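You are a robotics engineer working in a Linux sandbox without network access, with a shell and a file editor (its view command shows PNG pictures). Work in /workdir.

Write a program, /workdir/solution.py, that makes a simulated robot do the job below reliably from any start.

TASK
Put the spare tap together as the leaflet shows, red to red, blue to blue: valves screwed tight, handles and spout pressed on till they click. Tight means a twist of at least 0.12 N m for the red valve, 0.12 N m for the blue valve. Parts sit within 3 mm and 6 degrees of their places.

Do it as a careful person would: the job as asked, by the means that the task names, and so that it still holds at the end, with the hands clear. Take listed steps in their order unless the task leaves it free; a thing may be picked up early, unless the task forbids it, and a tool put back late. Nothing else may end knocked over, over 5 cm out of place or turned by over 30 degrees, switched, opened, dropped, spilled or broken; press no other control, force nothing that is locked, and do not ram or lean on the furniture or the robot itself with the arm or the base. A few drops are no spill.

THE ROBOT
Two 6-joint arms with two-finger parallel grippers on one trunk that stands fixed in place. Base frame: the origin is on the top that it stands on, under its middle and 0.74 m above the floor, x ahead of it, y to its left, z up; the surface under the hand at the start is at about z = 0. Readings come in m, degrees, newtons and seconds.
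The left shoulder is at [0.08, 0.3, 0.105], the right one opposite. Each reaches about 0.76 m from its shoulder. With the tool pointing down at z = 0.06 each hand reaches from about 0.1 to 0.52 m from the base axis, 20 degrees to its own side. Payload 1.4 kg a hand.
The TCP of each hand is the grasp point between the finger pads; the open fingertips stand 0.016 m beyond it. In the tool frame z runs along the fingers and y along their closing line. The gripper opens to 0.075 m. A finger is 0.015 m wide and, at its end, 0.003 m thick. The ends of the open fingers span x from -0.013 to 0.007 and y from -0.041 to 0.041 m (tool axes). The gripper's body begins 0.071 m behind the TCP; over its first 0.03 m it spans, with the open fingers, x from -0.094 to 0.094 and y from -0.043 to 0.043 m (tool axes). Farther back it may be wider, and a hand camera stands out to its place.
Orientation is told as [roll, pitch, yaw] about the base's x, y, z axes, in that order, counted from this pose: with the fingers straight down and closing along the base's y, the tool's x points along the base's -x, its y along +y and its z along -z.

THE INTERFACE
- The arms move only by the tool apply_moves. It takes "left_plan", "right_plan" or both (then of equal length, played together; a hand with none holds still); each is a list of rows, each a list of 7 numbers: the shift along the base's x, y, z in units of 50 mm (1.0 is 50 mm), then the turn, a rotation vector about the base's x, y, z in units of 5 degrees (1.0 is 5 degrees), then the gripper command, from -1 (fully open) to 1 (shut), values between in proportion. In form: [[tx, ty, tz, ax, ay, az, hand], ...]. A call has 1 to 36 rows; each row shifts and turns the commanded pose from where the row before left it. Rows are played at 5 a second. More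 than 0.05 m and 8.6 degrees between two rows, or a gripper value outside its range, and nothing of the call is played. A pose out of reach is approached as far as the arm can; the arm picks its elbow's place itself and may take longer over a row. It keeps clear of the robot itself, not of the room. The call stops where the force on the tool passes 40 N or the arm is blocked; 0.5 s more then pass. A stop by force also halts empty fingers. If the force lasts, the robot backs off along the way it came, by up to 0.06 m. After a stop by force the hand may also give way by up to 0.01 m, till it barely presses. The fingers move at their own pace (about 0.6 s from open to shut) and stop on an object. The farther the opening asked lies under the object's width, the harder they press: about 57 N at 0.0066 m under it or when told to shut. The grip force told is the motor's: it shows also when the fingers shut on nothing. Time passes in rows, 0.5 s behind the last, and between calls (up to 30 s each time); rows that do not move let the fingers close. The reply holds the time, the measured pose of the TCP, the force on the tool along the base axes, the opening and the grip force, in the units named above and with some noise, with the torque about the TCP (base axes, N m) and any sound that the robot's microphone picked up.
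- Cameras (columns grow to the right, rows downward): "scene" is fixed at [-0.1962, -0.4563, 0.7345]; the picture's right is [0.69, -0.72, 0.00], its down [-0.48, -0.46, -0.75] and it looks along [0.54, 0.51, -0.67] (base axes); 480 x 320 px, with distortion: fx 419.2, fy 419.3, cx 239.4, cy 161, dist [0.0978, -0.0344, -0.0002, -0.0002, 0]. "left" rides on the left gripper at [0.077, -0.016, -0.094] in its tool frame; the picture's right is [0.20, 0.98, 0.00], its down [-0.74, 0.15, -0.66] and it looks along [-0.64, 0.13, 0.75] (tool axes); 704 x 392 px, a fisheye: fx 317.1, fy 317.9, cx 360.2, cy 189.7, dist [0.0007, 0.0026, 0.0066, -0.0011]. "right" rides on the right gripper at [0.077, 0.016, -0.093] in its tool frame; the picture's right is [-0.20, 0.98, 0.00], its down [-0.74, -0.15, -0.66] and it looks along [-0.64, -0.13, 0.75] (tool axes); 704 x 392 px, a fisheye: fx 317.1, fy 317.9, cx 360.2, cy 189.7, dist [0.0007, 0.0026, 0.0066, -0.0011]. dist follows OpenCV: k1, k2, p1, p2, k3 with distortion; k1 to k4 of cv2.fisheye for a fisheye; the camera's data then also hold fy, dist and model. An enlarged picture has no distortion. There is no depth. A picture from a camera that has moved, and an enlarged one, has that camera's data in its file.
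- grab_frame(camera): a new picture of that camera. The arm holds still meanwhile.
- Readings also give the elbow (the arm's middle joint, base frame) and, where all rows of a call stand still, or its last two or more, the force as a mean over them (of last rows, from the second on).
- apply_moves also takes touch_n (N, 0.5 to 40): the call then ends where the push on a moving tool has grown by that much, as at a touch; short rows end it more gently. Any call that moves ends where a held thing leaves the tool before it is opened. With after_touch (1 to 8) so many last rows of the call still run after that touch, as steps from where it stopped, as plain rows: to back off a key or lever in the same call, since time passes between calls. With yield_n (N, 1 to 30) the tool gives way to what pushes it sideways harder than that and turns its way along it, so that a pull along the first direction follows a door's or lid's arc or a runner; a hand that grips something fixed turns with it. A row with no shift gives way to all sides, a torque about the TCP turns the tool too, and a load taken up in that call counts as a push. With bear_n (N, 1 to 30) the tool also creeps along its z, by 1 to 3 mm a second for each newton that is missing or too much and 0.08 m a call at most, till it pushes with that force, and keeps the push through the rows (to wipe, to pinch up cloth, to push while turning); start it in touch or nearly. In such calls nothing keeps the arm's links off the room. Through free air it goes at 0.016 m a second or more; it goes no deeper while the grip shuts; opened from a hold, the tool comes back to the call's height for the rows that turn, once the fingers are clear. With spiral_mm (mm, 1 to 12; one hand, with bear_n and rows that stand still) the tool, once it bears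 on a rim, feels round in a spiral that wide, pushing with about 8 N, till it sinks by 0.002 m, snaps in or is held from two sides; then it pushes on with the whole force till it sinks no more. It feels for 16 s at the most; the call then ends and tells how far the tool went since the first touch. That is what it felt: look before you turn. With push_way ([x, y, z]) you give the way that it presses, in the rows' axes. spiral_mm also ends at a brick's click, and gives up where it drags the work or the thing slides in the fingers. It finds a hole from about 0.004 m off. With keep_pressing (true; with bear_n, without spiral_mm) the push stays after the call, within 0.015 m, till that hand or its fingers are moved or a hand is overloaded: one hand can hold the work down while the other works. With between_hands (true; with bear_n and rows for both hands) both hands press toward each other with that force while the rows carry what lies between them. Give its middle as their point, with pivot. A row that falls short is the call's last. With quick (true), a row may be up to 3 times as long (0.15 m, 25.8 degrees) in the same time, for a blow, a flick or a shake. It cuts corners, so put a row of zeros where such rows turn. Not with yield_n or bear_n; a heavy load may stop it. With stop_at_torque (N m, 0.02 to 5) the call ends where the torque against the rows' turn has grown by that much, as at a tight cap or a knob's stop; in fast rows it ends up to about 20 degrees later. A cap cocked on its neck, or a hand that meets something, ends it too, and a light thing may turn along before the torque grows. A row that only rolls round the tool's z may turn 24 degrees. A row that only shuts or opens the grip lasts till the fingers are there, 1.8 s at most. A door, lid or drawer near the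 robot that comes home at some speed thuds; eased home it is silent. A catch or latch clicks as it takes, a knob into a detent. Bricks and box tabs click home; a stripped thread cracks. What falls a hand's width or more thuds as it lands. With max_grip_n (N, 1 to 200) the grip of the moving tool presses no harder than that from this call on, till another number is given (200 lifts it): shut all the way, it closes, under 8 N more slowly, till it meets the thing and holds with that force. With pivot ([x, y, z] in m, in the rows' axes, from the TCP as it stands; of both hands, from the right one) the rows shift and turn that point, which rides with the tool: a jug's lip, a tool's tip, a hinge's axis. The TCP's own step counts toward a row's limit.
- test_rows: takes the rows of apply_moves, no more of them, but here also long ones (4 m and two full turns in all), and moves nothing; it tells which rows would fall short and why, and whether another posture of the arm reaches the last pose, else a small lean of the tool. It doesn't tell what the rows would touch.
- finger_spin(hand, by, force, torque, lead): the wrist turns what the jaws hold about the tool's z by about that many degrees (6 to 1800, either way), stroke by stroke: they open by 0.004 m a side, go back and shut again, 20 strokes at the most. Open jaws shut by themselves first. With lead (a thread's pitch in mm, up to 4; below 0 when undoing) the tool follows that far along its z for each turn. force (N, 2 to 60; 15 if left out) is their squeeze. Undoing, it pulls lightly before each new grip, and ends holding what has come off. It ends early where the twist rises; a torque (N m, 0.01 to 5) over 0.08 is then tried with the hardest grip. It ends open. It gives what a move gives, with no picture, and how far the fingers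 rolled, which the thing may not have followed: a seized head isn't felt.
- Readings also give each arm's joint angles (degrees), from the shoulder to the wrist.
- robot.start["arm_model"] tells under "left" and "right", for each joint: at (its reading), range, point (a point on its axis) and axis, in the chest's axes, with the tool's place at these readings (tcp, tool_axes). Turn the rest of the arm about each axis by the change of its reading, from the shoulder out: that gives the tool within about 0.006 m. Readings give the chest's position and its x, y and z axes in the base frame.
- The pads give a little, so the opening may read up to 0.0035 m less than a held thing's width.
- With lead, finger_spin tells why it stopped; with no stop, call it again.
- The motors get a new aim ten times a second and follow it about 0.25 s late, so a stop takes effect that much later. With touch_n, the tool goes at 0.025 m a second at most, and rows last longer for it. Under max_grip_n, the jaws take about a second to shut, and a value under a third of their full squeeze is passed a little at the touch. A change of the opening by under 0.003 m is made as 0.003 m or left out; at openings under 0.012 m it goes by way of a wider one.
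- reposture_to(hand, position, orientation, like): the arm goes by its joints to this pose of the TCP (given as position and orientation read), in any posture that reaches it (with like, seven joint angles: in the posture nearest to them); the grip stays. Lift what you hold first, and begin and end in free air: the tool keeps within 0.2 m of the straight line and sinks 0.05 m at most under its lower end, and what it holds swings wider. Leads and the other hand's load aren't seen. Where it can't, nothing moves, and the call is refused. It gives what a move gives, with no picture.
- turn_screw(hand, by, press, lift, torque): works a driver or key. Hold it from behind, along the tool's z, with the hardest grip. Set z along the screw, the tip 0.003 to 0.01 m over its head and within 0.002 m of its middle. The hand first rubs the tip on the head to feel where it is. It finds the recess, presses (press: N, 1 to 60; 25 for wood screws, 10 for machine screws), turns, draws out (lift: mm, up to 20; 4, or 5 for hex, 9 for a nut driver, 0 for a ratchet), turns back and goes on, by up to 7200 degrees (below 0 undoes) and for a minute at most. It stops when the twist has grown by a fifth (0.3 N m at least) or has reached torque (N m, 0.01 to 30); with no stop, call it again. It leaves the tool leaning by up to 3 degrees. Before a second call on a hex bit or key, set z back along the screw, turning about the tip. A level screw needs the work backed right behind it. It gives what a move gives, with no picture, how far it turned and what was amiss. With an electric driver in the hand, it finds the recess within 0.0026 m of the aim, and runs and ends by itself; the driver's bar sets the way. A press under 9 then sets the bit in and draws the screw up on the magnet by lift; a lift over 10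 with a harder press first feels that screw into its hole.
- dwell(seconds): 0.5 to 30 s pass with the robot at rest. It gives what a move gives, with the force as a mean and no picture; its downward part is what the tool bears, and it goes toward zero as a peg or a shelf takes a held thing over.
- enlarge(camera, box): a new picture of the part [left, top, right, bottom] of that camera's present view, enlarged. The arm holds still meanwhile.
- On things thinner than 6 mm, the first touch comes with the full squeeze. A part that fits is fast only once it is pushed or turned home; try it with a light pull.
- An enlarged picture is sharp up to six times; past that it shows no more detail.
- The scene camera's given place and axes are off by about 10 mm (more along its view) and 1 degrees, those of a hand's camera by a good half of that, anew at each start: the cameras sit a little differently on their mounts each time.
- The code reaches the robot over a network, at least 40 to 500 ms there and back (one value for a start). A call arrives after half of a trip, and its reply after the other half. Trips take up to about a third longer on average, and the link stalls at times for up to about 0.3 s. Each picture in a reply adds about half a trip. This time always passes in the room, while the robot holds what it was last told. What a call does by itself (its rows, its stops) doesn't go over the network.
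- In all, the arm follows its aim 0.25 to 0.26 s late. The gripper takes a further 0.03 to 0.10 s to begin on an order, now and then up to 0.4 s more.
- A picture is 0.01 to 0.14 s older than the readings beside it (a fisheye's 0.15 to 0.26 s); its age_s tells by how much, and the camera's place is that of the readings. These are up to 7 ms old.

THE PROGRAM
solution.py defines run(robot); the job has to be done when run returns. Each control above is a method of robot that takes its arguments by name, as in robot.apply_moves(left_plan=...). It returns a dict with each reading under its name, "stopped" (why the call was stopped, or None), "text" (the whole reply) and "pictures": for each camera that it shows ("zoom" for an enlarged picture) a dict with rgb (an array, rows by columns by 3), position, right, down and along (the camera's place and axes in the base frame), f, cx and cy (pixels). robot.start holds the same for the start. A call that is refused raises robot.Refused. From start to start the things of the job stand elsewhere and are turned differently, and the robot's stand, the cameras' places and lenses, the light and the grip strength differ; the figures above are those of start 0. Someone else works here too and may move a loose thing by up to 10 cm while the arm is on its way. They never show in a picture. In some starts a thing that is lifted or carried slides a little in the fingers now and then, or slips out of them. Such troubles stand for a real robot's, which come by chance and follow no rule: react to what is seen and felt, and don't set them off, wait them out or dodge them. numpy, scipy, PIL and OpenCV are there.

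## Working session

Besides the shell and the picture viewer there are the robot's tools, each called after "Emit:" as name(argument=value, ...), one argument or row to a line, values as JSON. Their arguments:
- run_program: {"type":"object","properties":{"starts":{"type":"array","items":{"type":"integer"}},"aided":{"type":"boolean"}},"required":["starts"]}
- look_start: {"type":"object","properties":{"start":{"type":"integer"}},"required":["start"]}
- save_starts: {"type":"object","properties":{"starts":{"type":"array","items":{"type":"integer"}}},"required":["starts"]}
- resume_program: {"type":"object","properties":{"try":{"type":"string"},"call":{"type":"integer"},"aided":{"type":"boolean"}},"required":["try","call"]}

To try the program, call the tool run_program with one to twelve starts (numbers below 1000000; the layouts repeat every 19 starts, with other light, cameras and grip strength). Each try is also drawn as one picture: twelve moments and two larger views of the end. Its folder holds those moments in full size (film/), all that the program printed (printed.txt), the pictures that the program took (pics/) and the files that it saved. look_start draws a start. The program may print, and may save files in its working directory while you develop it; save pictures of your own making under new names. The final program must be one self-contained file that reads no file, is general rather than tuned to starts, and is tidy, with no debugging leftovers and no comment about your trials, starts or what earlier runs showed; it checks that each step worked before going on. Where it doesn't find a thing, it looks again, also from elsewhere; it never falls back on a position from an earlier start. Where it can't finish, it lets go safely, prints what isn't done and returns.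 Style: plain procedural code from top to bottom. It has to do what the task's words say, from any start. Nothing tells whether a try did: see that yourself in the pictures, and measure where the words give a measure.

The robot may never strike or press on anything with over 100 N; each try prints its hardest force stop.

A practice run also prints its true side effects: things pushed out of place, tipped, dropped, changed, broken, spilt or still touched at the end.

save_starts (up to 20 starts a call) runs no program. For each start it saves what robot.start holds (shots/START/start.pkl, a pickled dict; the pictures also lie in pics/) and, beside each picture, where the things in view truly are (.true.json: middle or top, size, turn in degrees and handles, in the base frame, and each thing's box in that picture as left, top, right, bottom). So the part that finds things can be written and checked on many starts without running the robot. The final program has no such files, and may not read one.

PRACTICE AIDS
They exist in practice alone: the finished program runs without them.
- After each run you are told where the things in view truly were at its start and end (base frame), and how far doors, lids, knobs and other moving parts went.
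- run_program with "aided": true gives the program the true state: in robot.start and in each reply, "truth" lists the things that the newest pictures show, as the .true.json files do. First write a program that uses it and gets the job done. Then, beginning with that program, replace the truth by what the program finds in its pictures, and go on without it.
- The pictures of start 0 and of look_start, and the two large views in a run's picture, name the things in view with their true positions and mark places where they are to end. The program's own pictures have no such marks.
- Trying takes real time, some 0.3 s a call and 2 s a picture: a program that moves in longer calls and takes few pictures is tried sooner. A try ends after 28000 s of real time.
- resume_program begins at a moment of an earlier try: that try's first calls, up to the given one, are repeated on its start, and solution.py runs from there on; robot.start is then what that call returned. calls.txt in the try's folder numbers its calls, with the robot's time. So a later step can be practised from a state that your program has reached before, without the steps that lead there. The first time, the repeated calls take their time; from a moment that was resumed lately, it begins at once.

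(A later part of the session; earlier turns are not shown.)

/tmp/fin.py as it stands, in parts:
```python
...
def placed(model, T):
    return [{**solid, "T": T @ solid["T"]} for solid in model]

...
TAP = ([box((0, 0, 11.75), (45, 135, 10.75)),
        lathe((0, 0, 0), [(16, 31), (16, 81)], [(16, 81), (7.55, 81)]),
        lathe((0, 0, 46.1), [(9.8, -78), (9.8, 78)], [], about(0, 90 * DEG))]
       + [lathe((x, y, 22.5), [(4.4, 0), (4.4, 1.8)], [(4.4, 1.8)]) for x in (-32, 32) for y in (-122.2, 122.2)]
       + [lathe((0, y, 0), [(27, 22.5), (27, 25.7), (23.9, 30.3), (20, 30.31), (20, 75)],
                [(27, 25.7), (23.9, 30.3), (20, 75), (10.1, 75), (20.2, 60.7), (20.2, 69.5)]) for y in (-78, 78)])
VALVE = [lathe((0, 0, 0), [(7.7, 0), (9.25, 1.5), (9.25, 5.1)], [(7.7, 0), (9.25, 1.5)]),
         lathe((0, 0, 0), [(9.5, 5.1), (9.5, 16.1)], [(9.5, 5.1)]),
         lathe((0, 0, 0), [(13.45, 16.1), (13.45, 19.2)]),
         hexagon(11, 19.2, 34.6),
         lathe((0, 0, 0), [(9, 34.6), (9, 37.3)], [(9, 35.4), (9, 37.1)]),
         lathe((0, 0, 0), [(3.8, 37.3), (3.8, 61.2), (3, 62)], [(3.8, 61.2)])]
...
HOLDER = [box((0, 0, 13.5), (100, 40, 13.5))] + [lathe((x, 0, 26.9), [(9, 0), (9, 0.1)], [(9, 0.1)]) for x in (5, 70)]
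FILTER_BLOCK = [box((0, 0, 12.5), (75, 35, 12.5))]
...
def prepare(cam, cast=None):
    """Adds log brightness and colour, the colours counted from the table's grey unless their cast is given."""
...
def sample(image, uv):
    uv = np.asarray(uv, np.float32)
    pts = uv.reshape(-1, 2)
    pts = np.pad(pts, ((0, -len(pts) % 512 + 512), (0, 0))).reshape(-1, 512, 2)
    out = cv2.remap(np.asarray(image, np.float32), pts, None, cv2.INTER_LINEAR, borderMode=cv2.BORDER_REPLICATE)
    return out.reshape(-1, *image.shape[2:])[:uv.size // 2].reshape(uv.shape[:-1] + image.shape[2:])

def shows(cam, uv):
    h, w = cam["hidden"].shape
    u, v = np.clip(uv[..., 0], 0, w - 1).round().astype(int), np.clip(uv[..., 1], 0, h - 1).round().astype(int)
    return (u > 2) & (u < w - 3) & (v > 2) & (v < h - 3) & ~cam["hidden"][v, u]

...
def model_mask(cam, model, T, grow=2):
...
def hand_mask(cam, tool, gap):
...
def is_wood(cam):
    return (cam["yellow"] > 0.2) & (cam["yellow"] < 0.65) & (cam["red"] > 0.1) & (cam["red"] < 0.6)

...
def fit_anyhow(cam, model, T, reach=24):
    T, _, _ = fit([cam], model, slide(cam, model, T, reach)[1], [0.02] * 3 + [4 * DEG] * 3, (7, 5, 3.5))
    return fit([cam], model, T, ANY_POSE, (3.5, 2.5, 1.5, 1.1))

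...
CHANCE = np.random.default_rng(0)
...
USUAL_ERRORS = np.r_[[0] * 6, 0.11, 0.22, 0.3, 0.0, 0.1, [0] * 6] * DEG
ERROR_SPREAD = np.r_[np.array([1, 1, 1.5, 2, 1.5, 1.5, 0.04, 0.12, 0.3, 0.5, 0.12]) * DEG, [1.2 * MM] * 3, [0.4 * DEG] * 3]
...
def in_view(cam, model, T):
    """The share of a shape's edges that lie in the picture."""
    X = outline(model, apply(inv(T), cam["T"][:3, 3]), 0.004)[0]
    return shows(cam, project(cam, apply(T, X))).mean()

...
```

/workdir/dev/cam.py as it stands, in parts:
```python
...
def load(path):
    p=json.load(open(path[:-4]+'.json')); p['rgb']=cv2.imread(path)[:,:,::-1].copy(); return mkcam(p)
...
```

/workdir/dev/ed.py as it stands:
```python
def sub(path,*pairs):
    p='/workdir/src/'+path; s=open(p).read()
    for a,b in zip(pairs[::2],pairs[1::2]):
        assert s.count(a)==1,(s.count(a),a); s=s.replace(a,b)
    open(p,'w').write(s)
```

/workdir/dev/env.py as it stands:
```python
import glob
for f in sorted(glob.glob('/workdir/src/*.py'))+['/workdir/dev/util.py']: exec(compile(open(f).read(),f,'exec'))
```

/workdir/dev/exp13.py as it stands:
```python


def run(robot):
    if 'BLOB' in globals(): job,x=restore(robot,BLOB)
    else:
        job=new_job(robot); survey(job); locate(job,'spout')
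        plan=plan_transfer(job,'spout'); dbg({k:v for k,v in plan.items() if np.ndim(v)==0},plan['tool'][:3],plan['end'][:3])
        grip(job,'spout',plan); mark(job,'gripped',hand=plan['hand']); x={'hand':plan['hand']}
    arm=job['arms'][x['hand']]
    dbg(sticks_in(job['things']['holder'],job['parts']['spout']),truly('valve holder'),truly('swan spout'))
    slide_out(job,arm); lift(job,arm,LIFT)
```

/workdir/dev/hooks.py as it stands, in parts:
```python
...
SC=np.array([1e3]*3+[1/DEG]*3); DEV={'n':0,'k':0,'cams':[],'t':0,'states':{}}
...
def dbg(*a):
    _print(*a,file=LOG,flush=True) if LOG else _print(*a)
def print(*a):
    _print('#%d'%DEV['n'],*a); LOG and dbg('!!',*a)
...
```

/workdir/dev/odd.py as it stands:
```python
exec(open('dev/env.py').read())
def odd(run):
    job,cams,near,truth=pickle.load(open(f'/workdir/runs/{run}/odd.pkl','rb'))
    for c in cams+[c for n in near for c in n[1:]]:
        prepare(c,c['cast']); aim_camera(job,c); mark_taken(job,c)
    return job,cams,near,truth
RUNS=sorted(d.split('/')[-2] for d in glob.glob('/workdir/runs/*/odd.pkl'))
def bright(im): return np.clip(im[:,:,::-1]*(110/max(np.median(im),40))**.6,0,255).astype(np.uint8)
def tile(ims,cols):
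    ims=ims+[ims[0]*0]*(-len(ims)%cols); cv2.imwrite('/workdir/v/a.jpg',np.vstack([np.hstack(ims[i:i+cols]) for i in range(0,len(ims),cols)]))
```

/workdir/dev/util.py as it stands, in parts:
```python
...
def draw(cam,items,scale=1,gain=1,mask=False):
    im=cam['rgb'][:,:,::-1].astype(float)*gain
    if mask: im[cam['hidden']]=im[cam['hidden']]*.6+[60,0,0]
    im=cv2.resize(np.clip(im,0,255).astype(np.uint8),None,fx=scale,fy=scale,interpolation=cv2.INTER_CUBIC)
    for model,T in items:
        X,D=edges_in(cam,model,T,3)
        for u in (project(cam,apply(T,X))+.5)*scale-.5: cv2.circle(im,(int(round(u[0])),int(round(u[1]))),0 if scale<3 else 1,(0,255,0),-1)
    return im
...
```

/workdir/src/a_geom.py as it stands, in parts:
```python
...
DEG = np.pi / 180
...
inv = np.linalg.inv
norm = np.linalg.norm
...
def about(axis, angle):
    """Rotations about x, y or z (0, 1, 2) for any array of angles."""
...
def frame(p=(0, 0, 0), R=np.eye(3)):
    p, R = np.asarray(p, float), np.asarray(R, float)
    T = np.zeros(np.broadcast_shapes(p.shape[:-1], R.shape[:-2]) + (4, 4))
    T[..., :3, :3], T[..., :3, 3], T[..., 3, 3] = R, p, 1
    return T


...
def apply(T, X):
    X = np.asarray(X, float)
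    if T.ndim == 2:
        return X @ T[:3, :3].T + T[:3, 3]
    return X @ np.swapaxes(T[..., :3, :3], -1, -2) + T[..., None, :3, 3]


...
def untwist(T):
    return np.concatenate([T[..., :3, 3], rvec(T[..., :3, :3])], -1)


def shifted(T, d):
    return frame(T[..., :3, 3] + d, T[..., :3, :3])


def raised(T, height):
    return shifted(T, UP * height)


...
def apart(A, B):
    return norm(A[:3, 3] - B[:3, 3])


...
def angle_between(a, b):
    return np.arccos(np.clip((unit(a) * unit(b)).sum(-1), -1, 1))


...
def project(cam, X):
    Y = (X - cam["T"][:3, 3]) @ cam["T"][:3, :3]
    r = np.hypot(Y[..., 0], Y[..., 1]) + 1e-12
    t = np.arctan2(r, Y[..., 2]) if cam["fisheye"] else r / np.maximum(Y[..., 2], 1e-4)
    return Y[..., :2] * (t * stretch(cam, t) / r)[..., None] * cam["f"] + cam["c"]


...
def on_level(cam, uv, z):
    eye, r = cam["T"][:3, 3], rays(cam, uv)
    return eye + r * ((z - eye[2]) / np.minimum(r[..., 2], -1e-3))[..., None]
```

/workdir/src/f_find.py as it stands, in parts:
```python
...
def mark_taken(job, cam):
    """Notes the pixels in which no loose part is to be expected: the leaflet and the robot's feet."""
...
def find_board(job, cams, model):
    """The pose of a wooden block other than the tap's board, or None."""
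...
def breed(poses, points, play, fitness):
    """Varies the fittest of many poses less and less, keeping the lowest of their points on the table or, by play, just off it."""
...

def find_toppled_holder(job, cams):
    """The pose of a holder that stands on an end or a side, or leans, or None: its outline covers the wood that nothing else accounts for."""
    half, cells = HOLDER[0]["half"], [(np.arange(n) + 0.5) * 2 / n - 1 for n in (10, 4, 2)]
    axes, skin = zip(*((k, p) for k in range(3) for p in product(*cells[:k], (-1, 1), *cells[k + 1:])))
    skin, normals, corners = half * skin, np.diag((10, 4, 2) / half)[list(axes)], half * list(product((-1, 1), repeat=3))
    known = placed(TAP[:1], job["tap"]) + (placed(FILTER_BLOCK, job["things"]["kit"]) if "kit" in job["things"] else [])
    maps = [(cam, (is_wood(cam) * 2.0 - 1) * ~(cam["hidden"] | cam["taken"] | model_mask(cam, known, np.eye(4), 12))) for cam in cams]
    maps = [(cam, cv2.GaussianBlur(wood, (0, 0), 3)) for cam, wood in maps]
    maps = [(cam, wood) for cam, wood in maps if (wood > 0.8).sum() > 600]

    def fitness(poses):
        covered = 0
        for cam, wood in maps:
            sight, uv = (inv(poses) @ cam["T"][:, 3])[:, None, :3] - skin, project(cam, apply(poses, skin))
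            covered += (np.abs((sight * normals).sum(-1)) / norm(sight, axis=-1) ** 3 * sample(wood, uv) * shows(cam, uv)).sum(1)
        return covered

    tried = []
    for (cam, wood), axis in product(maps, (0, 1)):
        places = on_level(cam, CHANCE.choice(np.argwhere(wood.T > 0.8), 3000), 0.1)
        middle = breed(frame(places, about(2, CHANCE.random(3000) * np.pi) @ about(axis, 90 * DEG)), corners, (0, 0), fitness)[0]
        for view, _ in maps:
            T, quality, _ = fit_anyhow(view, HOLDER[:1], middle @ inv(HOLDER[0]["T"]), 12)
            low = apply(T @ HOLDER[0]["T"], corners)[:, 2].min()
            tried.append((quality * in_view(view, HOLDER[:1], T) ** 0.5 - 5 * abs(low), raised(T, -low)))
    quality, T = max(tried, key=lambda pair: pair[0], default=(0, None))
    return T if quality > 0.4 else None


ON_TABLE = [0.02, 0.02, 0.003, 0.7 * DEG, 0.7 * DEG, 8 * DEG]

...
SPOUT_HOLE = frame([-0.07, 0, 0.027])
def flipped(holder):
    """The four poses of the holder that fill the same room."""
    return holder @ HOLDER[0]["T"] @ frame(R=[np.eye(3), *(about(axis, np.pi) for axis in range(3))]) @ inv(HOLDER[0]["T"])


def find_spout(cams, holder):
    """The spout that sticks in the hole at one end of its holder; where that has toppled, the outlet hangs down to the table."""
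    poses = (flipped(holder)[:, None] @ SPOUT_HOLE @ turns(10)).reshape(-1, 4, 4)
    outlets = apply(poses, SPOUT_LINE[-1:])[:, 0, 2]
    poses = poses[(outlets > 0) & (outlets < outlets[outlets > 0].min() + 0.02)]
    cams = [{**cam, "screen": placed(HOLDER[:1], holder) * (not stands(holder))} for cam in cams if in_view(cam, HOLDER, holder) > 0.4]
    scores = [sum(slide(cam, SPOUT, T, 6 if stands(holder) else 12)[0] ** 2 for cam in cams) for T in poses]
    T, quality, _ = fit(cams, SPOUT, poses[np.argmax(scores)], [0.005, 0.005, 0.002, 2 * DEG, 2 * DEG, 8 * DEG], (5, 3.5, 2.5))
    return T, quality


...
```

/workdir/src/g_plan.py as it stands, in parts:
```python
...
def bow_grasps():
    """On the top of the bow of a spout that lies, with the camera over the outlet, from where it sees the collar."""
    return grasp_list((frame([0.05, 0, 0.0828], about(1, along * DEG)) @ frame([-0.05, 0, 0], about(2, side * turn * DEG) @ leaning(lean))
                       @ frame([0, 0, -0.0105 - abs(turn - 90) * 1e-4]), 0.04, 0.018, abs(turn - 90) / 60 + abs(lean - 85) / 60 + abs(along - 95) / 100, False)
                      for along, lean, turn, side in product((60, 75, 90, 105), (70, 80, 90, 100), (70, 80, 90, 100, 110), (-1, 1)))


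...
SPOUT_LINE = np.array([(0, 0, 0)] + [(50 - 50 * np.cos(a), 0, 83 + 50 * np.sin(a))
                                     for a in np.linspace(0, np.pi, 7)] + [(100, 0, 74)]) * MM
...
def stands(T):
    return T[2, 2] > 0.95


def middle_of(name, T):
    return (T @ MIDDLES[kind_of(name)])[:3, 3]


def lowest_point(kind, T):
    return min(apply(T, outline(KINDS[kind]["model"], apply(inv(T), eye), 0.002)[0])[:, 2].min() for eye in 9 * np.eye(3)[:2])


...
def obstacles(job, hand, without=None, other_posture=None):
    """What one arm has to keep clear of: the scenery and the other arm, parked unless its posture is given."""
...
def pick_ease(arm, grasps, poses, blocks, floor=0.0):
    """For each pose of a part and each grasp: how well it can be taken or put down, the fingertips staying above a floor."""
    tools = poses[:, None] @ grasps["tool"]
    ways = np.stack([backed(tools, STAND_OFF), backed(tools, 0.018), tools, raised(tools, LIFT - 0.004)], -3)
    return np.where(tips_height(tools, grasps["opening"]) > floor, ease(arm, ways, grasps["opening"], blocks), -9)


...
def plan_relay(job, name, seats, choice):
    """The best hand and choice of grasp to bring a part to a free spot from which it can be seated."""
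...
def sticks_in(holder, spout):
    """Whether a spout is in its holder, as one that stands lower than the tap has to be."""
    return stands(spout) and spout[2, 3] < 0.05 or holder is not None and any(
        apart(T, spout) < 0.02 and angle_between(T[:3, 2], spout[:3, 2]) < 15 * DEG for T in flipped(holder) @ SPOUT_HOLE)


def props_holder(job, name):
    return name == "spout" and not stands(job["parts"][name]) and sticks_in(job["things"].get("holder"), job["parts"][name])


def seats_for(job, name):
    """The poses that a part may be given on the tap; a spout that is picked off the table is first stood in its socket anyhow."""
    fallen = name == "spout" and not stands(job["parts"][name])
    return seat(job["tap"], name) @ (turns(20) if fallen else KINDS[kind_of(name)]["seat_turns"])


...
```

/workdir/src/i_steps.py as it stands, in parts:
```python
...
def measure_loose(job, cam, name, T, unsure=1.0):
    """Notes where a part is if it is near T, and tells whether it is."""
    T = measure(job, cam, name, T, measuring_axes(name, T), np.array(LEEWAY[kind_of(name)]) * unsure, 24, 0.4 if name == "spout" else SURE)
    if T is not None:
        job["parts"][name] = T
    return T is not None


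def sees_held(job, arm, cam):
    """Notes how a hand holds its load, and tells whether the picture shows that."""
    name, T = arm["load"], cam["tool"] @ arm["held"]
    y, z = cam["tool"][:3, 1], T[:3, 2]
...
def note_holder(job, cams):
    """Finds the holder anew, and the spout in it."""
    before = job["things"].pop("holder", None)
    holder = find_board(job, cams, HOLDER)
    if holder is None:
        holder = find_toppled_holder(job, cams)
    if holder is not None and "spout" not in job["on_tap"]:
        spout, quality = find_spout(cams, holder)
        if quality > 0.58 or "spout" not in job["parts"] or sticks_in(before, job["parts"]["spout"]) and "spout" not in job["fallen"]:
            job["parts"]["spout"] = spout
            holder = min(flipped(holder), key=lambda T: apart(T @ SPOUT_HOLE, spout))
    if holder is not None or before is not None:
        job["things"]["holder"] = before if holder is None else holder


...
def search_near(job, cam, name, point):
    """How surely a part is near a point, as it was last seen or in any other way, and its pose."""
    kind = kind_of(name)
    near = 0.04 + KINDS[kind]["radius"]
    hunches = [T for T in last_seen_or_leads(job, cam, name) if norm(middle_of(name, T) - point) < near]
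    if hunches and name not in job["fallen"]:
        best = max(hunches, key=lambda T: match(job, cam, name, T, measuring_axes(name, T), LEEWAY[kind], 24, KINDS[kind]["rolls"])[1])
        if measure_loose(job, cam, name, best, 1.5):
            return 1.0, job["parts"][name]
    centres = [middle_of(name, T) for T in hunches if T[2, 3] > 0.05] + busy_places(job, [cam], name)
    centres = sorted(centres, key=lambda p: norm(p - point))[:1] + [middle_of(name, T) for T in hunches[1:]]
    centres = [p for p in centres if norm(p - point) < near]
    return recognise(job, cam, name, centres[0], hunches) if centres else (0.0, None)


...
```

View /workdir/v/a.jpg

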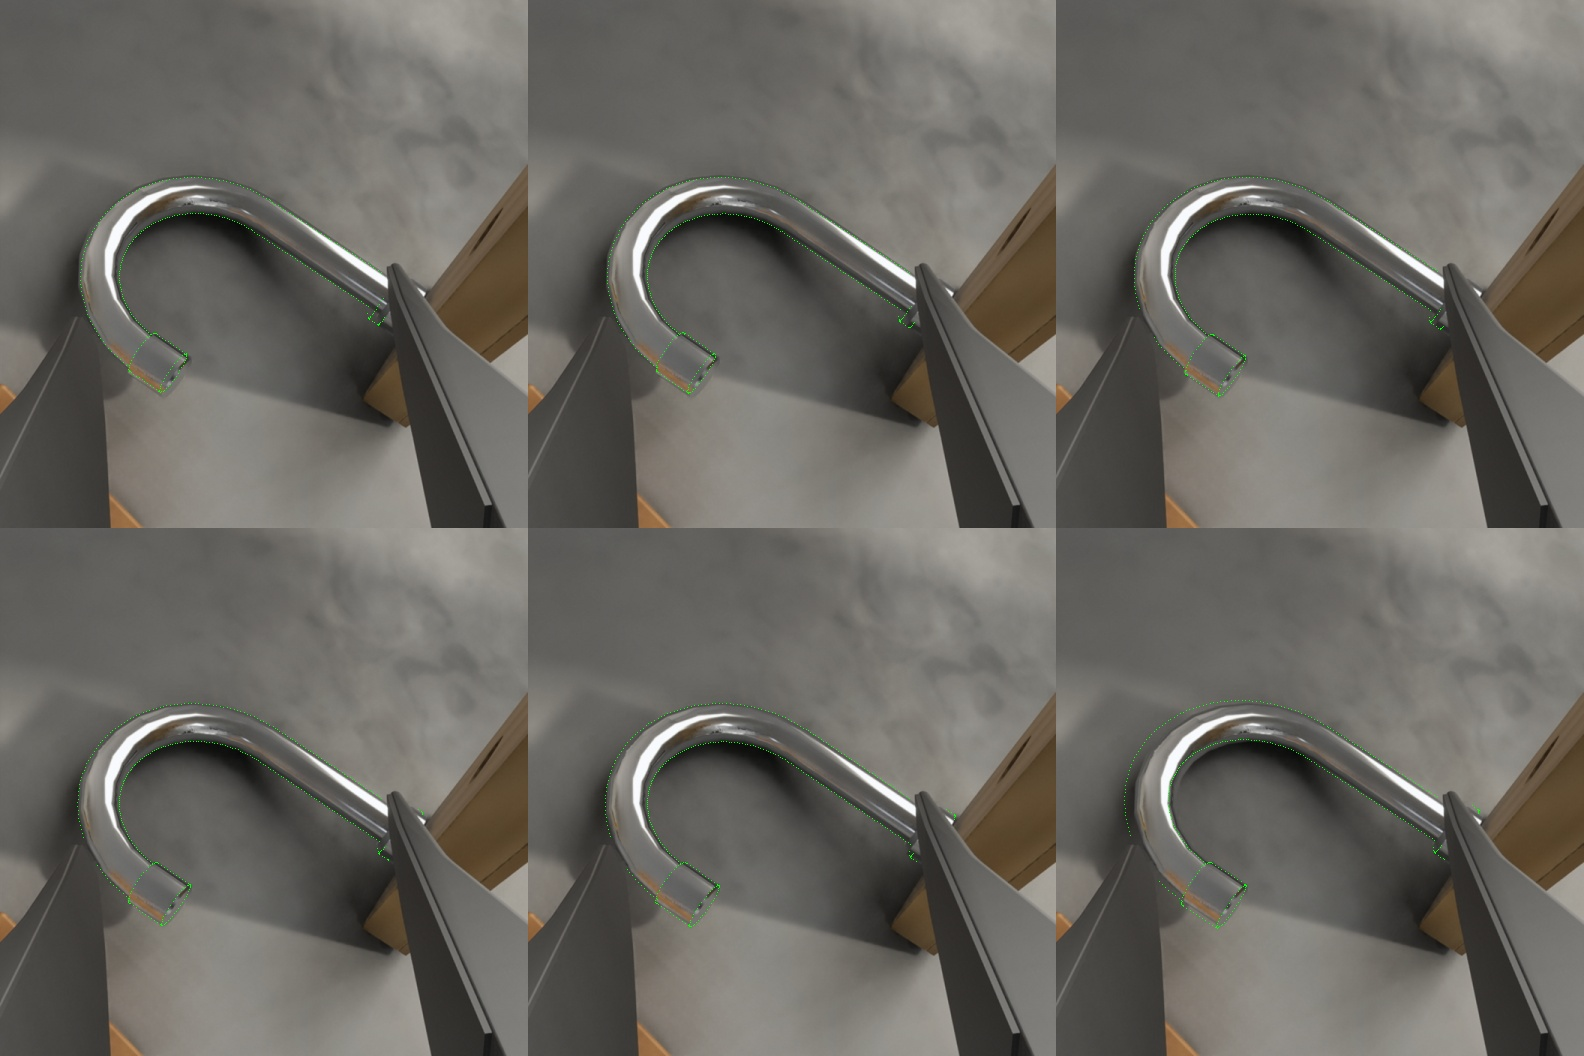

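```bash
cd /workdir && cat > /tmp/c.py <<'E'
exec(open('dev/odd.py').read())
job,D=pickle.load(open('runs/036_start22/dev.pkl','rb'))
def cam_of(d):
    c=prepare(dict(d['cam']),d['cam']['cast']); c['hidden']=c['blind']|hand_mask(c,c['tool'],c['gap']); c.pop('screen',0); return c
c0,c=cam_of(D[0]),cam_of(D[3]); print(untwist(inv(c0['T'])@c['T'])*SC, c['q']/DEG, c['hand'])
for h,a in job['arms'].items(): print(h,len(a['sightings']),((a['errors']-USUAL_ERRORS)/ERROR_SPREAD).round(1))
H,q,_=fit_anyhow(c,HOLDER[:1],job['things']['holder'],30); print(q,(H@HOLDER[0]['T'])[:3,3]*1e3,H[:3,2])
T,q,_=fit_anyhow(c,TAP,job['tap'],30); print(q,untwist(inv(job['tap'])@T)*SC, job['tap'][:3,3]*1e3)
print({k:(middle_of(k,T)*1e3).round() for k,T in job['parts'].items()}); print(middle_of('valve',D[5]['T'])*1e3)
cv2.imwrite('v/a.jpg',draw(c,[(HOLDER[:1],job['things']['holder']),(TAP,job['tap']),(VALVE,job['parts']['blue valve'])],2))
E
python3 /tmp/c.py
```

```text
[ 1.51  5.09 -2.02  1.17 -1.43 -0.25] [  44.92  -12.17  133.01   78.6   -50.31 -103.01] right
left 3 [ 0.8 -0.3 -0.1  2.2  1.5  0.9 -0.1 -0.   0.2  0.3 -0.9 -0.3  0.1 -0.6 -0.6 -0.6  0.2]
right 5 [ 2.  -0.3 -0.9 -0.4 -0.5  1.4 -0.2 -0.4  0.   0.1 -0.6 -0.7  0.5 -1.3  1.7  0.4  0.2]
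0.783531807901761 [ 246.82 -409.92  101.56] [ 0.94  0.2  -0.26]
0.7265852634861503 [ 0.08 -0.6   1.8   0.39  0.91  0.06] [ 287.36 -111.05    0.  ]
{'spout': array([ 312., -361.,    8.]), 'blue valve': array([ 425., -228.,   12.]), 'blue handle': array([344.,  92.,  14.]), 'red handle': array([ 87., 121.,  14.]), 'red shroud': array([105., -33.,  14.]), 'blue shroud': array([180., 133.,  14.])}
[ 425.33 -227.93    7.95]
```

View /workdir/v/a.jpg

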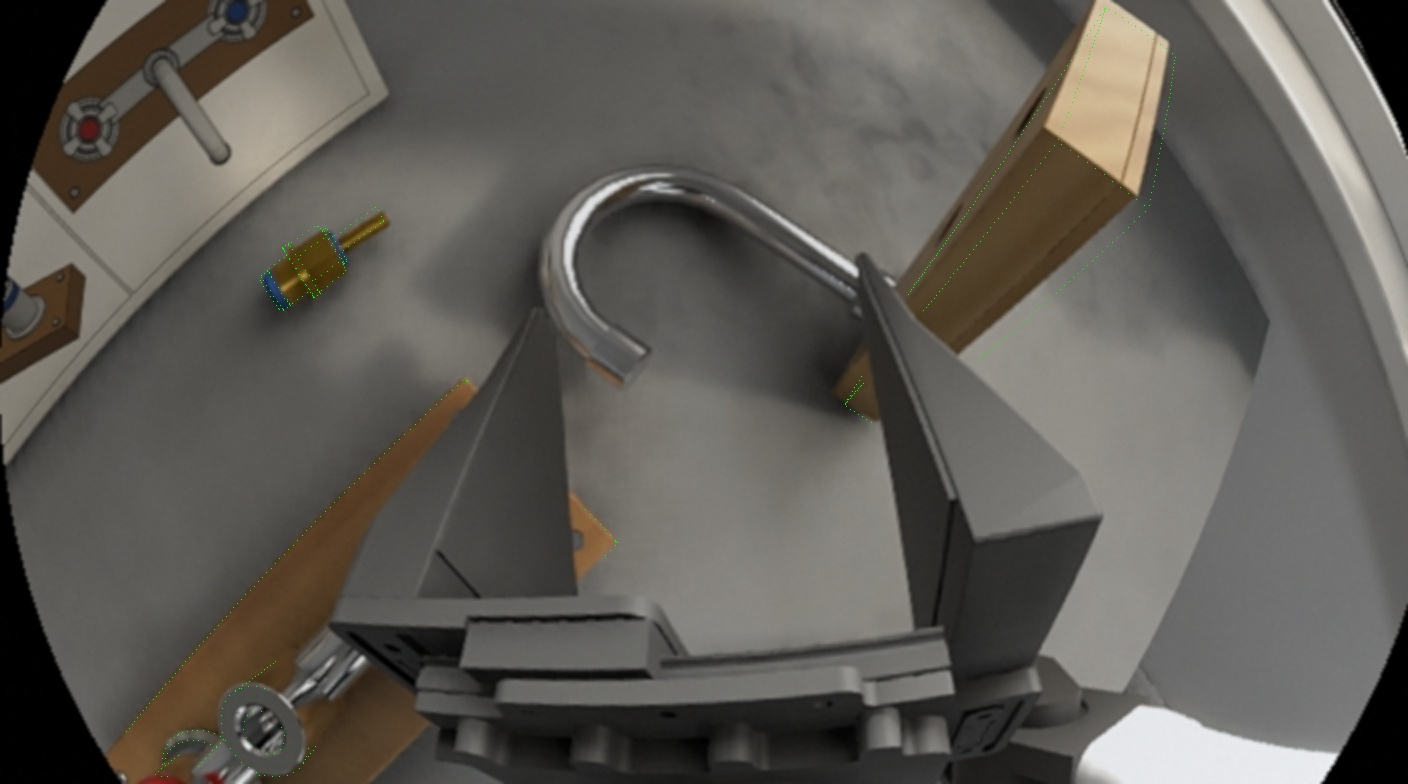

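```bash
cd /workdir && python3 - <<'E'
exec(open('dev/ed.py').read())
sub('i_steps.py','''    if T is not None:
        job["parts"][name] = T
    return T is not None


def sees_held''','''    if T is not None:
        sight = middle_of(name, T) - cam["T"][:3, 3]
        too_deep = max(-0.002 - lowest_point("spout", T), 0) if name == "spout" else 0
        job["parts"][name] = shifted(T, too_deep * sight / sight[2])
    return T is not None


def sees_held''')
sub('g_plan.py','apart(T, spout) < 0.02 and','apart(T, spout) < 0.035 and')
sub('f_find.py','outlets[outlets > 0].min() + 0.02)','outlets[outlets > 0].min() + 0.035)')
E
dev/build.sh dev/exp13.py
```

```text
(no output)
```

Emit:
run_program(
  starts=[22],
  aided=true,
)

```text
start 22: the program crashed; ended at 68 s after 21 calls; force stops 0; side effects: none; picture: runs/037_start22/film.png
truly, at the start (base frame, m): valve shroud middle [0.192, 0.127, 0.014], turned 67.0 degrees; valve shroud middle [0.111, -0.036, 0.014], turned 20.0 degrees; red valve middle [0.187, -0.737, 0.011], turned -68.0 degrees; red cross handle middle [0.1, 0.119, 0.014], turned -46.0 degrees; blue valve middle [0.421, -0.242, 0.013], turned -97.0 degrees; blue cross handle middle [0.355, 0.08, 0.014], turned -10.0 degrees; swan spout middle [0.291, -0.357, 0.025], turned -34.0 degrees; filter spout middle [0.387, 0.348, 0.085], turned -30.0 degrees; hose connector middle [0.32, 0.38, 0.036], turned -90.0 degrees; spout holder middle [0.36, 0.38, 0.013], turned -90.0 degrees; valve holder middle [0.236, -0.415, 0.1], turned 10.0 degrees; flow knob middle [0.23, 0.38, 0.011], turned -90.0 degrees; tap leaflet middle [0.574, -0.103, 0.133], turned -90.0 degrees; filter housing middle [0.425, 0.485, 0.051],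 turned -90.0 degrees; filter housing middle [0.33, 0.485, 0.051], turned -90.0 degrees; filter housing middle [0.235, 0.485, 0.051], turned -90.0 degrees
truly, at the end (base frame, m): valve shroud middle [0.192, 0.127, 0.014], turned 67.0 degrees; valve shroud middle [0.111, -0.036, 0.014], turned 20.0 degrees; red cross handle middle [0.1, 0.119, 0.014], turned -46.0 degrees; blue valve middle [0.421, -0.242, 0.013], turned -97.0 degrees; blue cross handle middle [0.355, 0.08, 0.014], turned -10.0 degrees; swan spout middle [0.291, -0.357, 0.025], turned -34.0 degrees; valve holder middle [0.236, -0.415, 0.1], turned 10.0 degrees; filter spout middle [0.387, 0.348, 0.085], turned -30.0 degrees; filter housing middle [0.235, 0.485, 0.051], turned -90.0 degrees; filter housing middle [0.33, 0.485, 0.051], turned -90.0 degrees; hose connector middle [0.32, 0.38, 0.036], turned -90.0 degrees; flow knob middle [0.23, 0.38, 0.011], turned -90.0 degrees; spout holder middle [0.36, 0.38, 0.013], turned -90.0 degrees; filter housing middle [0.425, 0.485, 0.051], turned -90.0 degrees; tap leaflet middle [0.574, -0.103, 0.133], turned -90.0 degrees
Traceback (most recent call last):
  File "solution.py", line 2513, in run
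    try: _run(robot)
         ~~~~^^^^^^^
  File "solution.py", line 2464, in run
    plan=plan_transfer(job,'spout'); dbg({k:v for k,v in plan.items() if np.ndim(v)==0},plan['tool'][:3],plan['end'][:3])
  File "solution.py", line 1434, in plan_transfer
    raise Trouble(f"no hand can get at the {name}")
<run_path>.Trouble: no hand can get at the spout
```

```bash
cd /workdir && cat runs/037_start22/log.txt | cut -c1-220
```

```text
   d001 fit tap q=0.73 n=154 moved [-3.1 -6.6 -2.7  0.   2.9 -0.8]
   d002 fit spout q=0.50 n=147 moved [13.6  1.9  0.2 -1.9 -0.8  0.7]
   d003 fit spout q=0.50 n=144 moved [15.9  0.3 -6.7 -3.1 -1.4  2.5]
   d004 fit spout q=0.60 n=288 moved [  0.9  -2.2 -10.3  -0.7  -1.9  -0.6]
   d005 fit valve q=0.63 n=126 moved [ 3.8  2.7  1.1  4.  -3.  26.3]
```

```bash
cd /workdir && cat > /tmp/c.py <<'E'
exec(open('dev/env.py').read())
job,_=pickle.load(open(sys.argv[1],'rb'))
S=job['parts']['spout']; H=job['things']['holder']
print(S,H,(apply(S,SPOUT_LINE)*1e3).round(),middle_of('spout',S)*1e3,(H@HOLDER[0]['T'])[:3,3]*1e3,sep='\n'); print(props_holder(job,'spout'),lowest_point('spout',S))
for T in flipped(H)@SPOUT_HOLE: print(apart(T,S),angle_between(T[:3,2],S[:3,2])/DEG)
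arm=job['arms']['right']; G=bow_grasps(); B=obstacles(job,'right','spout')
print(pick_ease(arm,G,S[None],B,lowest_point('spout',S))[0].max())
print(plan_relay(job,'spout',seats_for(job,'spout'),G)); print(S[2,2], stands(S))
E
python3 /tmp/c.py runs/037_start22/dev.pkl
```

```text
[[-0.2   0.23  0.95  0.25]
 [ 0.97 -0.07  0.22 -0.41]
 [ 0.12  0.97 -0.21  0.03]
 [ 0.    0.    0.    1.  ]]
[[ 0.27 -0.05 -0.96  0.25]
 [ 0.59  0.79  0.13 -0.4 ]
 [ 0.76 -0.61  0.24  0.1 ]
 [ 0.    0.    0.    1.  ]]
[[ 252. -408.   31.]
 [ 331. -390.   13.]
 [ 354. -378.    9.]
 [ 368. -356.    7.]
 [ 369. -330.    8.]
 [ 358. -307.   13.]
 [ 337. -293.   19.]
 [ 312. -292.   25.]
 [ 303. -294.   27.]]
[ 311.16 -353.5    20.54]
[ 235.06 -396.44  103.23]
False -0.0020000135615425296
0.06145863005330782 159.79074907106488
0.042952234906121343 20.209250928935145
0.13334231639821756 20.209250928935127
0.14040100450866108 159.79074907106488
2.0
{'tool': array([[ 0.95,  0.26, -0.17,  0.06],
       [-0.17,  0.  , -0.98,  0.01],
       [-0.25,  0.97,  0.04,  0.13],
       [ 0.  ,  0.  ,  0.  ,  1.  ]]), 'opening': 0.04, 'width': 0.018, 'cost': 0.18333333333333335, 'seats': False, 'score': 0.5, 'hand': 'right', 'start': array([[-0.2 ,  0.23,  0.95,  0.25],
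       [ 0.97, -0.07,  0.22, -0.41],
       [ 0.12,  0.97, -0.21,  0.03],
       [ 0.  ,  0.  ,  0.  ,  1.  ]]), 'end': array([[-0.87, -0.  ,  0.5 ,  0.44],
       [ 0.5 , -0.  ,  0.87, -0.56],
       [-0.  ,  1.  ,  0.  ,  0.01],
       [ 0.  ,  0.  ,  0.  ,  1.  ]]), 'to_seat': False}
-0.212164811996024 False
```

```bash
cd /workdir && sed -n 128,153p src/f_find.py; cat > /tmp/c.py <<'E'
exec(open('dev/odd.py').read())
def cam_of(job,d):
    c=prepare(dict(d['cam']),d['cam']['cast']); c['hidden']=c['blind']|hand_mask(c,c['tool'],c['gap']); c.pop('screen',0); mark_taken(job,c); return c
ims=[]
for run in('036_start22','037_start22'):
    job,D=pickle.load(open(f'runs/{run}/dev.pkl','rb')); c=cam_of(job,D[1]); job['things'].pop('holder')
    print(find_board(job,[c],HOLDER))
    for k in range(3):
        t=time.time(); H=find_toppled_holder(job,[c]); print(None if H is None else ((H@HOLDER[0]['T'])[:3,3]*1e3,H[2,:3]),time.time()-t)
        ims.append(draw(c,[(HOLDER[:1],H)] if H is not None else []))
ims[-1][is_wood(c)]=(0,0,255); ims[-1][c['taken']]//=2
tile(ims,3)
E
python3 /tmp/c.py
```

```text
def find_board(job, cams, model):
    """The pose of a wooden block other than the tap's board, or None."""
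    half, tried = model[0]["half"], []
    for cam in cams:
        for T in boards(cam, half[:2], 2 * half[2], 3):
            if room_to(fixtures(job), raised(T, 0.01)[None, :3, 3], 0.0) > 0.02 and on_free_table(cam, T[:3, 3]):
                for turn in (0, np.pi)[:len(model)]:
                    fitted, quality, _ = fit([cam], model, T @ flat(0, 0, turn), ON_TABLE, (7, 5, 3, 1.5))
                    tried.append((quality * in_view(cam, model, fitted) ** 0.5, on_table(fitted)))
    scores = [sum(q ** 4 for q, B in tried if apart(A, B) < 0.015) * quality for quality, A in tried]
    return tried[np.argmax(scores)][1] if tried and tried[np.argmax(scores)][0] > 0.5 else None


def breed(poses, points, play, fitness):
    """Varies the fittest of many poses less and less, keeping the lowest of their points on the table or, by play, just off it."""
    for spread in (1, 0.5, 0.35, 0.25, 0.17, 0.12, 0.08):
        chance = CHANCE.normal(size=(2, len(poses), 3)) * spread
        poses = frame(poses[:, :3, 3] + 0.035 * chance[0], rot(22 * DEG * chance[1]) @ poses[:, :3, :3])
        low = apply(poses, points)[..., 2].min(1)
        poses[:, 2, 3] += np.clip(low, play[0], play[1] if spread < 1 else play[0]) - low
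        poses = np.resize(poses[np.argsort(-fitness(poses))[:int(300 * spread)]], poses.shape)
    return poses[:4]


None
(array([ 230.55, -423.48,   96.65]), array([ 0.64,  0.73, -0.24])) 1.078385829925537
(array([ 246.06, -441.14,   90.18]), array([ 0.55,  0.82, -0.15])) 0.992739200592041
(array([ 237.38, -406.43,   93.5 ]), array([ 0.6 ,  0.77, -0.24])) 0.8032381534576416
None
(array([ 235.06, -393.04,  104.32]), array([-0.78, -0.58, -0.24])) 0.8098471164703369
(array([ 249.34, -426.51,   93.42]), array([ 0.6 ,  0.78, -0.16])) 0.782827615737915
(array([ 246.35, -440.77,   91.71]), array([ 0.58,  0.8 , -0.15])) 0.840447187423706
```

View /workdir/v/a.jpg

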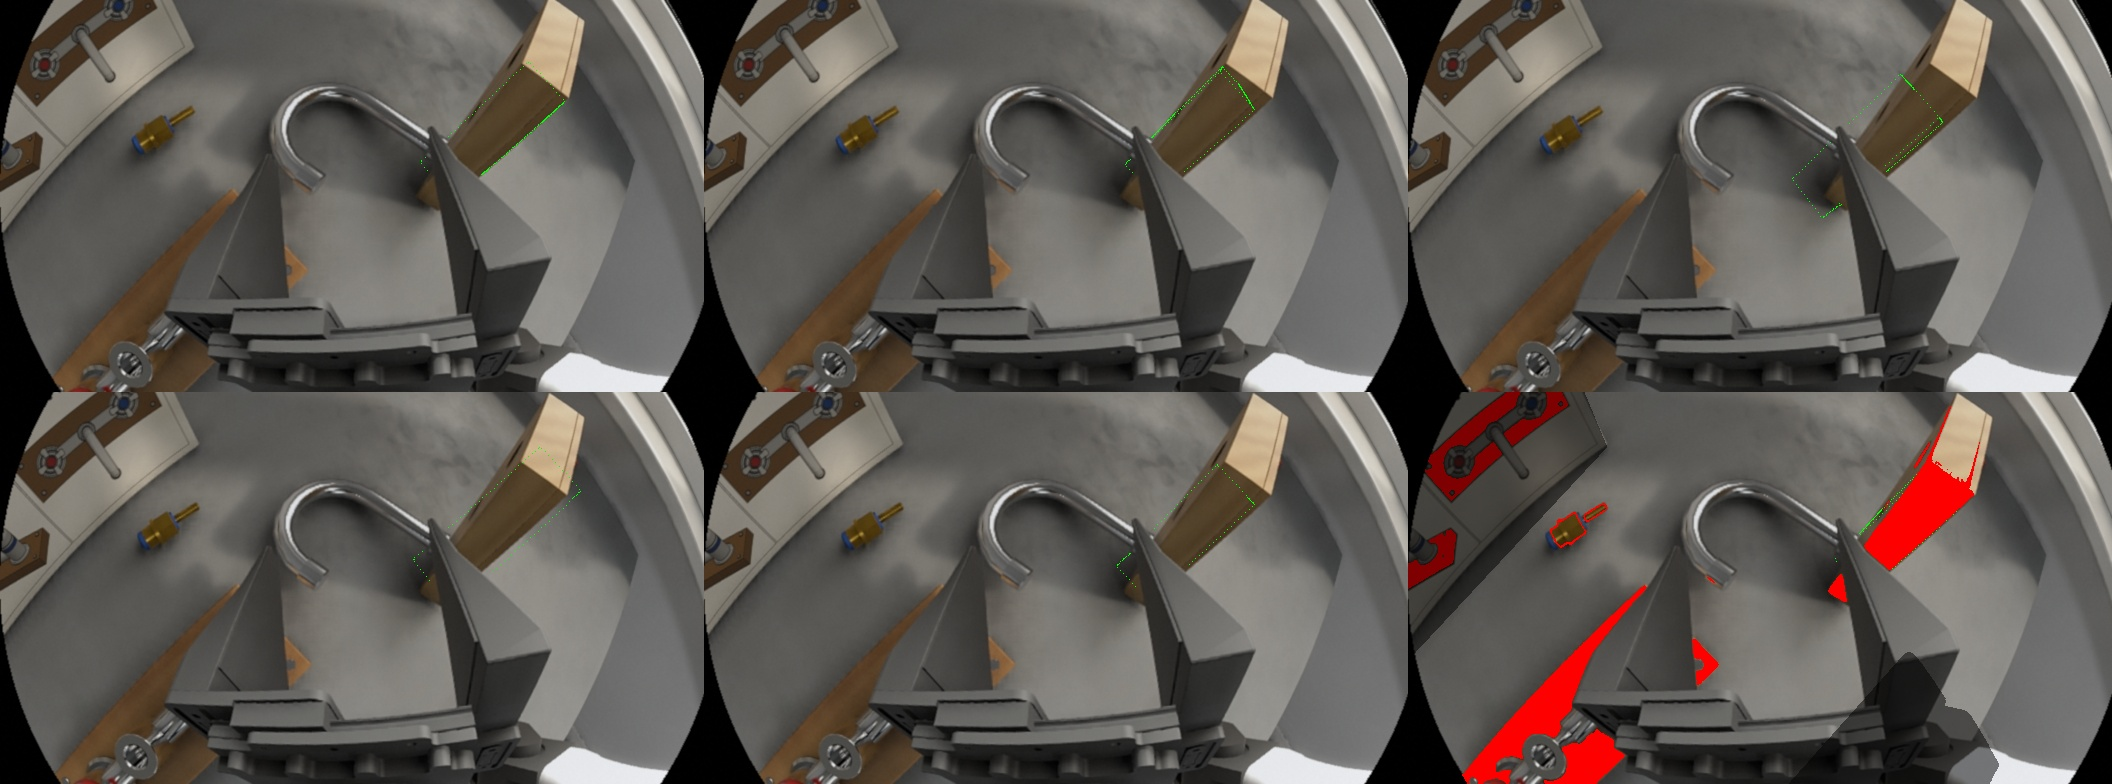

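```bash
cd /workdir && python3 - <<'E'
exec(open('dev/ed.py').read())
s=open('src/f_find.py').read()
a=s.index('def find_toppled_holder'); b=s.index('ON_TABLE = ')
s=s[:a]+'''HOLDER_CORNERS = HOLDER[0]["half"] * list(product((-1, 1), repeat=3))


def toppled_guesses(job, cams):
    """Poses of a holder that stands on an end or a side, or leans, whose outline covers the wood that nothing else accounts for."""
    half, cells = HOLDER[0]["half"], [(np.arange(n) + 0.5) * 2 / n - 1 for n in (10, 4, 2)]
    axes, skin = zip(*((k, p) for k in range(3) for p in product(*cells[:k], (-1, 1), *cells[k + 1:])))
    skin, normals = half * skin, np.diag((10, 4, 2) / half)[list(axes)]
    known = placed(TAP[:1], job["tap"]) + (placed(FILTER_BLOCK, job["things"]["kit"]) if "kit" in job["things"] else [])
    maps = []
    for cam in cams:
        wood = is_wood(cam) - 1.0 * ((cam["yellow"] < 0.1) | (cam["red"] < 0.04))
        wood = cv2.GaussianBlur(wood * ~(cam["hidden"] | cam["taken"] | model_mask(cam, known, np.eye(4), 12)), (0, 0), 3)
        maps += [(cam, wood)] * int((wood > 0.8).sum() > 600)

    def fitness(poses):
        covered = 0
        for cam, wood in maps:
            sight, uv = (inv(poses) @ cam["T"][:, 3])[:, None, :3] - skin, project(cam, apply(poses, skin))
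            covered += (np.abs((sight * normals).sum(-1)) / norm(sight, axis=-1) ** 3 * sample(wood, uv) * shows(cam, uv)).sum(1)
        return covered * (1 - np.abs(poses[:, 2, :3]).min(1))

    for (cam, wood), axis in product(maps, (0, 1)):
        places = on_level(cam, CHANCE.choice(np.argwhere(wood.T > 0.8), 3000), 0.1)
        poses = frame(places, about(2, CHANCE.random(3000) * np.pi) @ about(axis, 90 * DEG))
        yield breed(poses, HOLDER_CORNERS, (0, 0), fitness)[0] @ inv(HOLDER[0]["T"])


def find_toppled_holder(cams, guesses):
    """The pose of a holder that is near one of these and rests on an edge, or None."""
    tried = []
    for guess, cam in product(guesses, cams):
        if in_view(cam, HOLDER[:1], guess) > 0.3:
            T, quality, _ = fit_anyhow(cam, HOLDER[:1], guess, 16)
            low = apply(T @ HOLDER[0]["T"], HOLDER_CORNERS)[:, 2].min()
            tried.append((quality * in_view(cam, HOLDER[:1], T) ** 0.5 - 5 * abs(low) - np.abs(T[2, :3]).min(), raised(T, -low)))
    quality, T = max(tried, key=lambda pair: pair[0], default=(0, None))
    dbg("toppled", np.round(sorted(q for q, _ in tried)[::-1][:6], 2))
    return T if quality > 0.4 else None


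'''+s[b:]
open('src/f_find.py','w').write(s)
sub('i_steps.py','''        holder = find_toppled_holder(job, cams)
''','''        guesses = [] if before is None or stands(before) else [before]
        holder = find_toppled_holder(cams, guesses + (list(toppled_guesses(job, cams)) if len(cams) > 1 else []))
''')
E
cat > /tmp/c.py <<'E'
exec(open('dev/odd.py').read())
def cam_of(job,d):
    c=prepare(dict(d['cam']),d['cam']['cast']); c['hidden']=c['blind']|hand_mask(c,c['tool'],c['gap']); c.pop('screen',0); mark_taken(job,c); return c
def say(H): print(None if H is None else ((H@HOLDER[0]['T'])[:3,3]*1e3,H[2,:3]))
for run in('035_start3','035_start22','035_start41'):
    job,cams,_,_=odd(run)
    for k in range(3):
        job['things'].pop('holder',0); t=time.time(); note_holder(job,cams); say(job['things'].get('holder')); print(apply(job['parts']['spout'],[.048,0,.063])*1e3,job['parts']['spout'][2,:3],time.time()-t)
H0=pickle.load(open(f'runs/036_start22/dev.pkl','rb'))[0]['things']['holder']
for run in('036_start22','037_start22'):
    job,D=pickle.load(open(f'runs/{run}/dev.pkl','rb')); c=cam_of(job,D[1]); job['things'].pop('holder')
    say(find_toppled_holder([c],[H0])); say(find_toppled_holder([c],list(toppled_guesses(job,[c]))))
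E
python3 /tmp/c.py
```

```text
toppled [0.69 0.6  0.6  0.59 0.58 0.58]
(array([ 238.16, -411.11,  100.22]), array([ 0.96, -0.01, -0.29]))
[ 284.06 -348.58   25.72] [ 0.18  0.95 -0.27] 5.203071594238281
toppled [0.6  0.6  0.59 0.59 0.58 0.58]
(array([ 240.3 , -410.74,   99.96]), array([-0.95,  0.01, -0.3 ]))
[ 284.06 -348.58   25.72] [ 0.18  0.95 -0.27] 5.4042580127716064
toppled [0.68 0.68 0.68 0.6  0.58 0.58]
(array([ 238.01, -411.21,  100.33]), array([-0.96, -0.02,  0.29]))
[ 284.06 -348.58   25.72] [ 0.18  0.95 -0.27] 4.755282402038574
toppled [0.71 0.71 0.71 0.6  0.6  0.6 ]
(array([ 238.89, -411.05,  100.31]), array([ 0.96, -0.01, -0.28]))
[ 285.65 -350.23   26.25] [ 0.16  0.95 -0.25] 4.754753112792969
toppled [0.72 0.71 0.6  0.6  0.13 0.13]
(array([ 238.89, -411.06,  100.32]), array([-0.96,  0.01, -0.28]))
[ 285.65 -350.23   26.25] [ 0.16  0.95 -0.25] 5.012239456176758
toppled [0.72 0.71 0.71 0.71 0.6  0.6 ]
(array([ 238.88, -411.05,  100.32]), array([-0.96,  0.01, -0.28]))
[ 285.65 -350.23   26.25] [ 0.16  0.95 -0.25] 5.005611181259155
toppled [0.72 0.72 0.72 0.72 0.72 0.72]
(array([ 238.31, -410.83,  100.11]), array([ 0.96, -0.01, -0.29]))
[ 287.65 -351.48   26.49] [ 0.33  0.89 -0.32] 8.833330392837524
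toppled [0.73 0.72 0.72 0.72 0.72 0.72]
(array([ 238.31, -410.83,  100.11]), array([-0.96,  0.01, -0.29]))
[ 287.65 -351.48   26.49] [ 0.33  0.89 -0.32] 8.484726667404175
toppled [0.72 0.72 0.72 0.72 0.72 0.72]
(array([ 238.29, -410.83,  100.1 ]), array([ 0.96, -0.01, -0.29]))
[ 287.65 -351.48   26.49] [ 0.33  0.89 -0.32] 9.266217708587646
toppled [0.67]
(array([ 246.82, -409.92,  100.09]), array([ 0.97, -0.  , -0.26]))
toppled [0.67 0.36]
(array([ 246.83, -409.92,  100.09]), array([-0.97,  0.  , -0.26]))
toppled [0.7]
(array([ 247.6 , -409.57,  100.16]), array([ 0.97, -0.  , -0.26]))
toppled [0.69 0.4 ]
(array([ 247.6 , -409.57,  100.16]), array([-0.97,  0.  , -0.26]))
```

```bash
cd /workdir && python3 - <<'E'
exec(open('dev/ed.py').read())
sub('i_steps.py','''    if hunches and name not in job["fallen"]:
''','''    if hunches and name not in job["fallen"] and not props_holder(job, name):
''')
sub('i_steps.py','''centres = [middle_of(name, T) for T in hunches if T[2, 3] > 0.05] + busy_places''','''centres = [middle_of(name, T) for T in hunches if T[2, 3] > 0.05 or props_holder(job, name)] + busy_places''')
E
dev/build.sh dev/exp13.py
```

```text
(no output)
```

Emit:
run_program(
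  starts=[22],
  aided=true,
)

```text
start 22: the program ran to its end; ended at 182 s after 98 calls; force stops 0; side effects: mixer spout is still touched; picture: runs/038_start22/film.png
truly, at the start (base frame, m): valve shroud middle [0.192, 0.127, 0.014], turned 67.0 degrees; valve shroud middle [0.111, -0.036, 0.014], turned 20.0 degrees; red valve middle [0.187, -0.737, 0.011], turned -68.0 degrees; red cross handle middle [0.1, 0.119, 0.014], turned -46.0 degrees; blue valve middle [0.421, -0.242, 0.013], turned -97.0 degrees; blue cross handle middle [0.355, 0.08, 0.014], turned -10.0 degrees; swan spout middle [0.291, -0.357, 0.025], turned -34.0 degrees; filter spout middle [0.387, 0.348, 0.085], turned -30.0 degrees; hose connector middle [0.32, 0.38, 0.036], turned -90.0 degrees; spout holder middle [0.36, 0.38, 0.013], turned -90.0 degrees; valve holder middle [0.236, -0.415, 0.1], turned 10.0 degrees; flow knob middle [0.23, 0.38, 0.011], turned -90.0 degrees; tap leaflet middle [0.574, -0.103, 0.133], turned -90.0 degrees; filter housing middle [0.425, 0.485, 0.051], turned -90.0 degrees; filter housing middle [0.33, 0.485, 0.051], turned -90.0 degrees; filter housing middle [0.235, 0.485, 0.051], turned -90.0 degrees
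truly, at the end (base frame, m): valve shroud middle [0.192, 0.127, 0.014], turned 67.0 degrees; valve shroud middle [0.111, -0.036, 0.014], turned 20.0 degrees; red valve middle [0.187, -0.737, 0.011], turned -68.0 degrees; blue valve middle [0.421, -0.242, 0.013], turned -97.0 degrees; blue cross handle middle [0.355, 0.08, 0.014], turned -10.0 degrees; swan spout middle [0.314, -0.354, 0.068], turned -75.0 degrees; valve holder middle [0.215, -0.422, 0.1], turned 11.0 degrees; filter spout middle [0.387, 0.348, 0.085], turned -30.0 degrees; filter housing middle [0.33, 0.485, 0.051], turned -90.0 degrees; flow knob middle [0.23, 0.38, 0.011], turned -90.0 degrees; tap leaflet middle [0.574, -0.103, 0.133], turned -90.0 degrees; filter housing middle [0.425, 0.485, 0.051], turned -90.0 degrees
```

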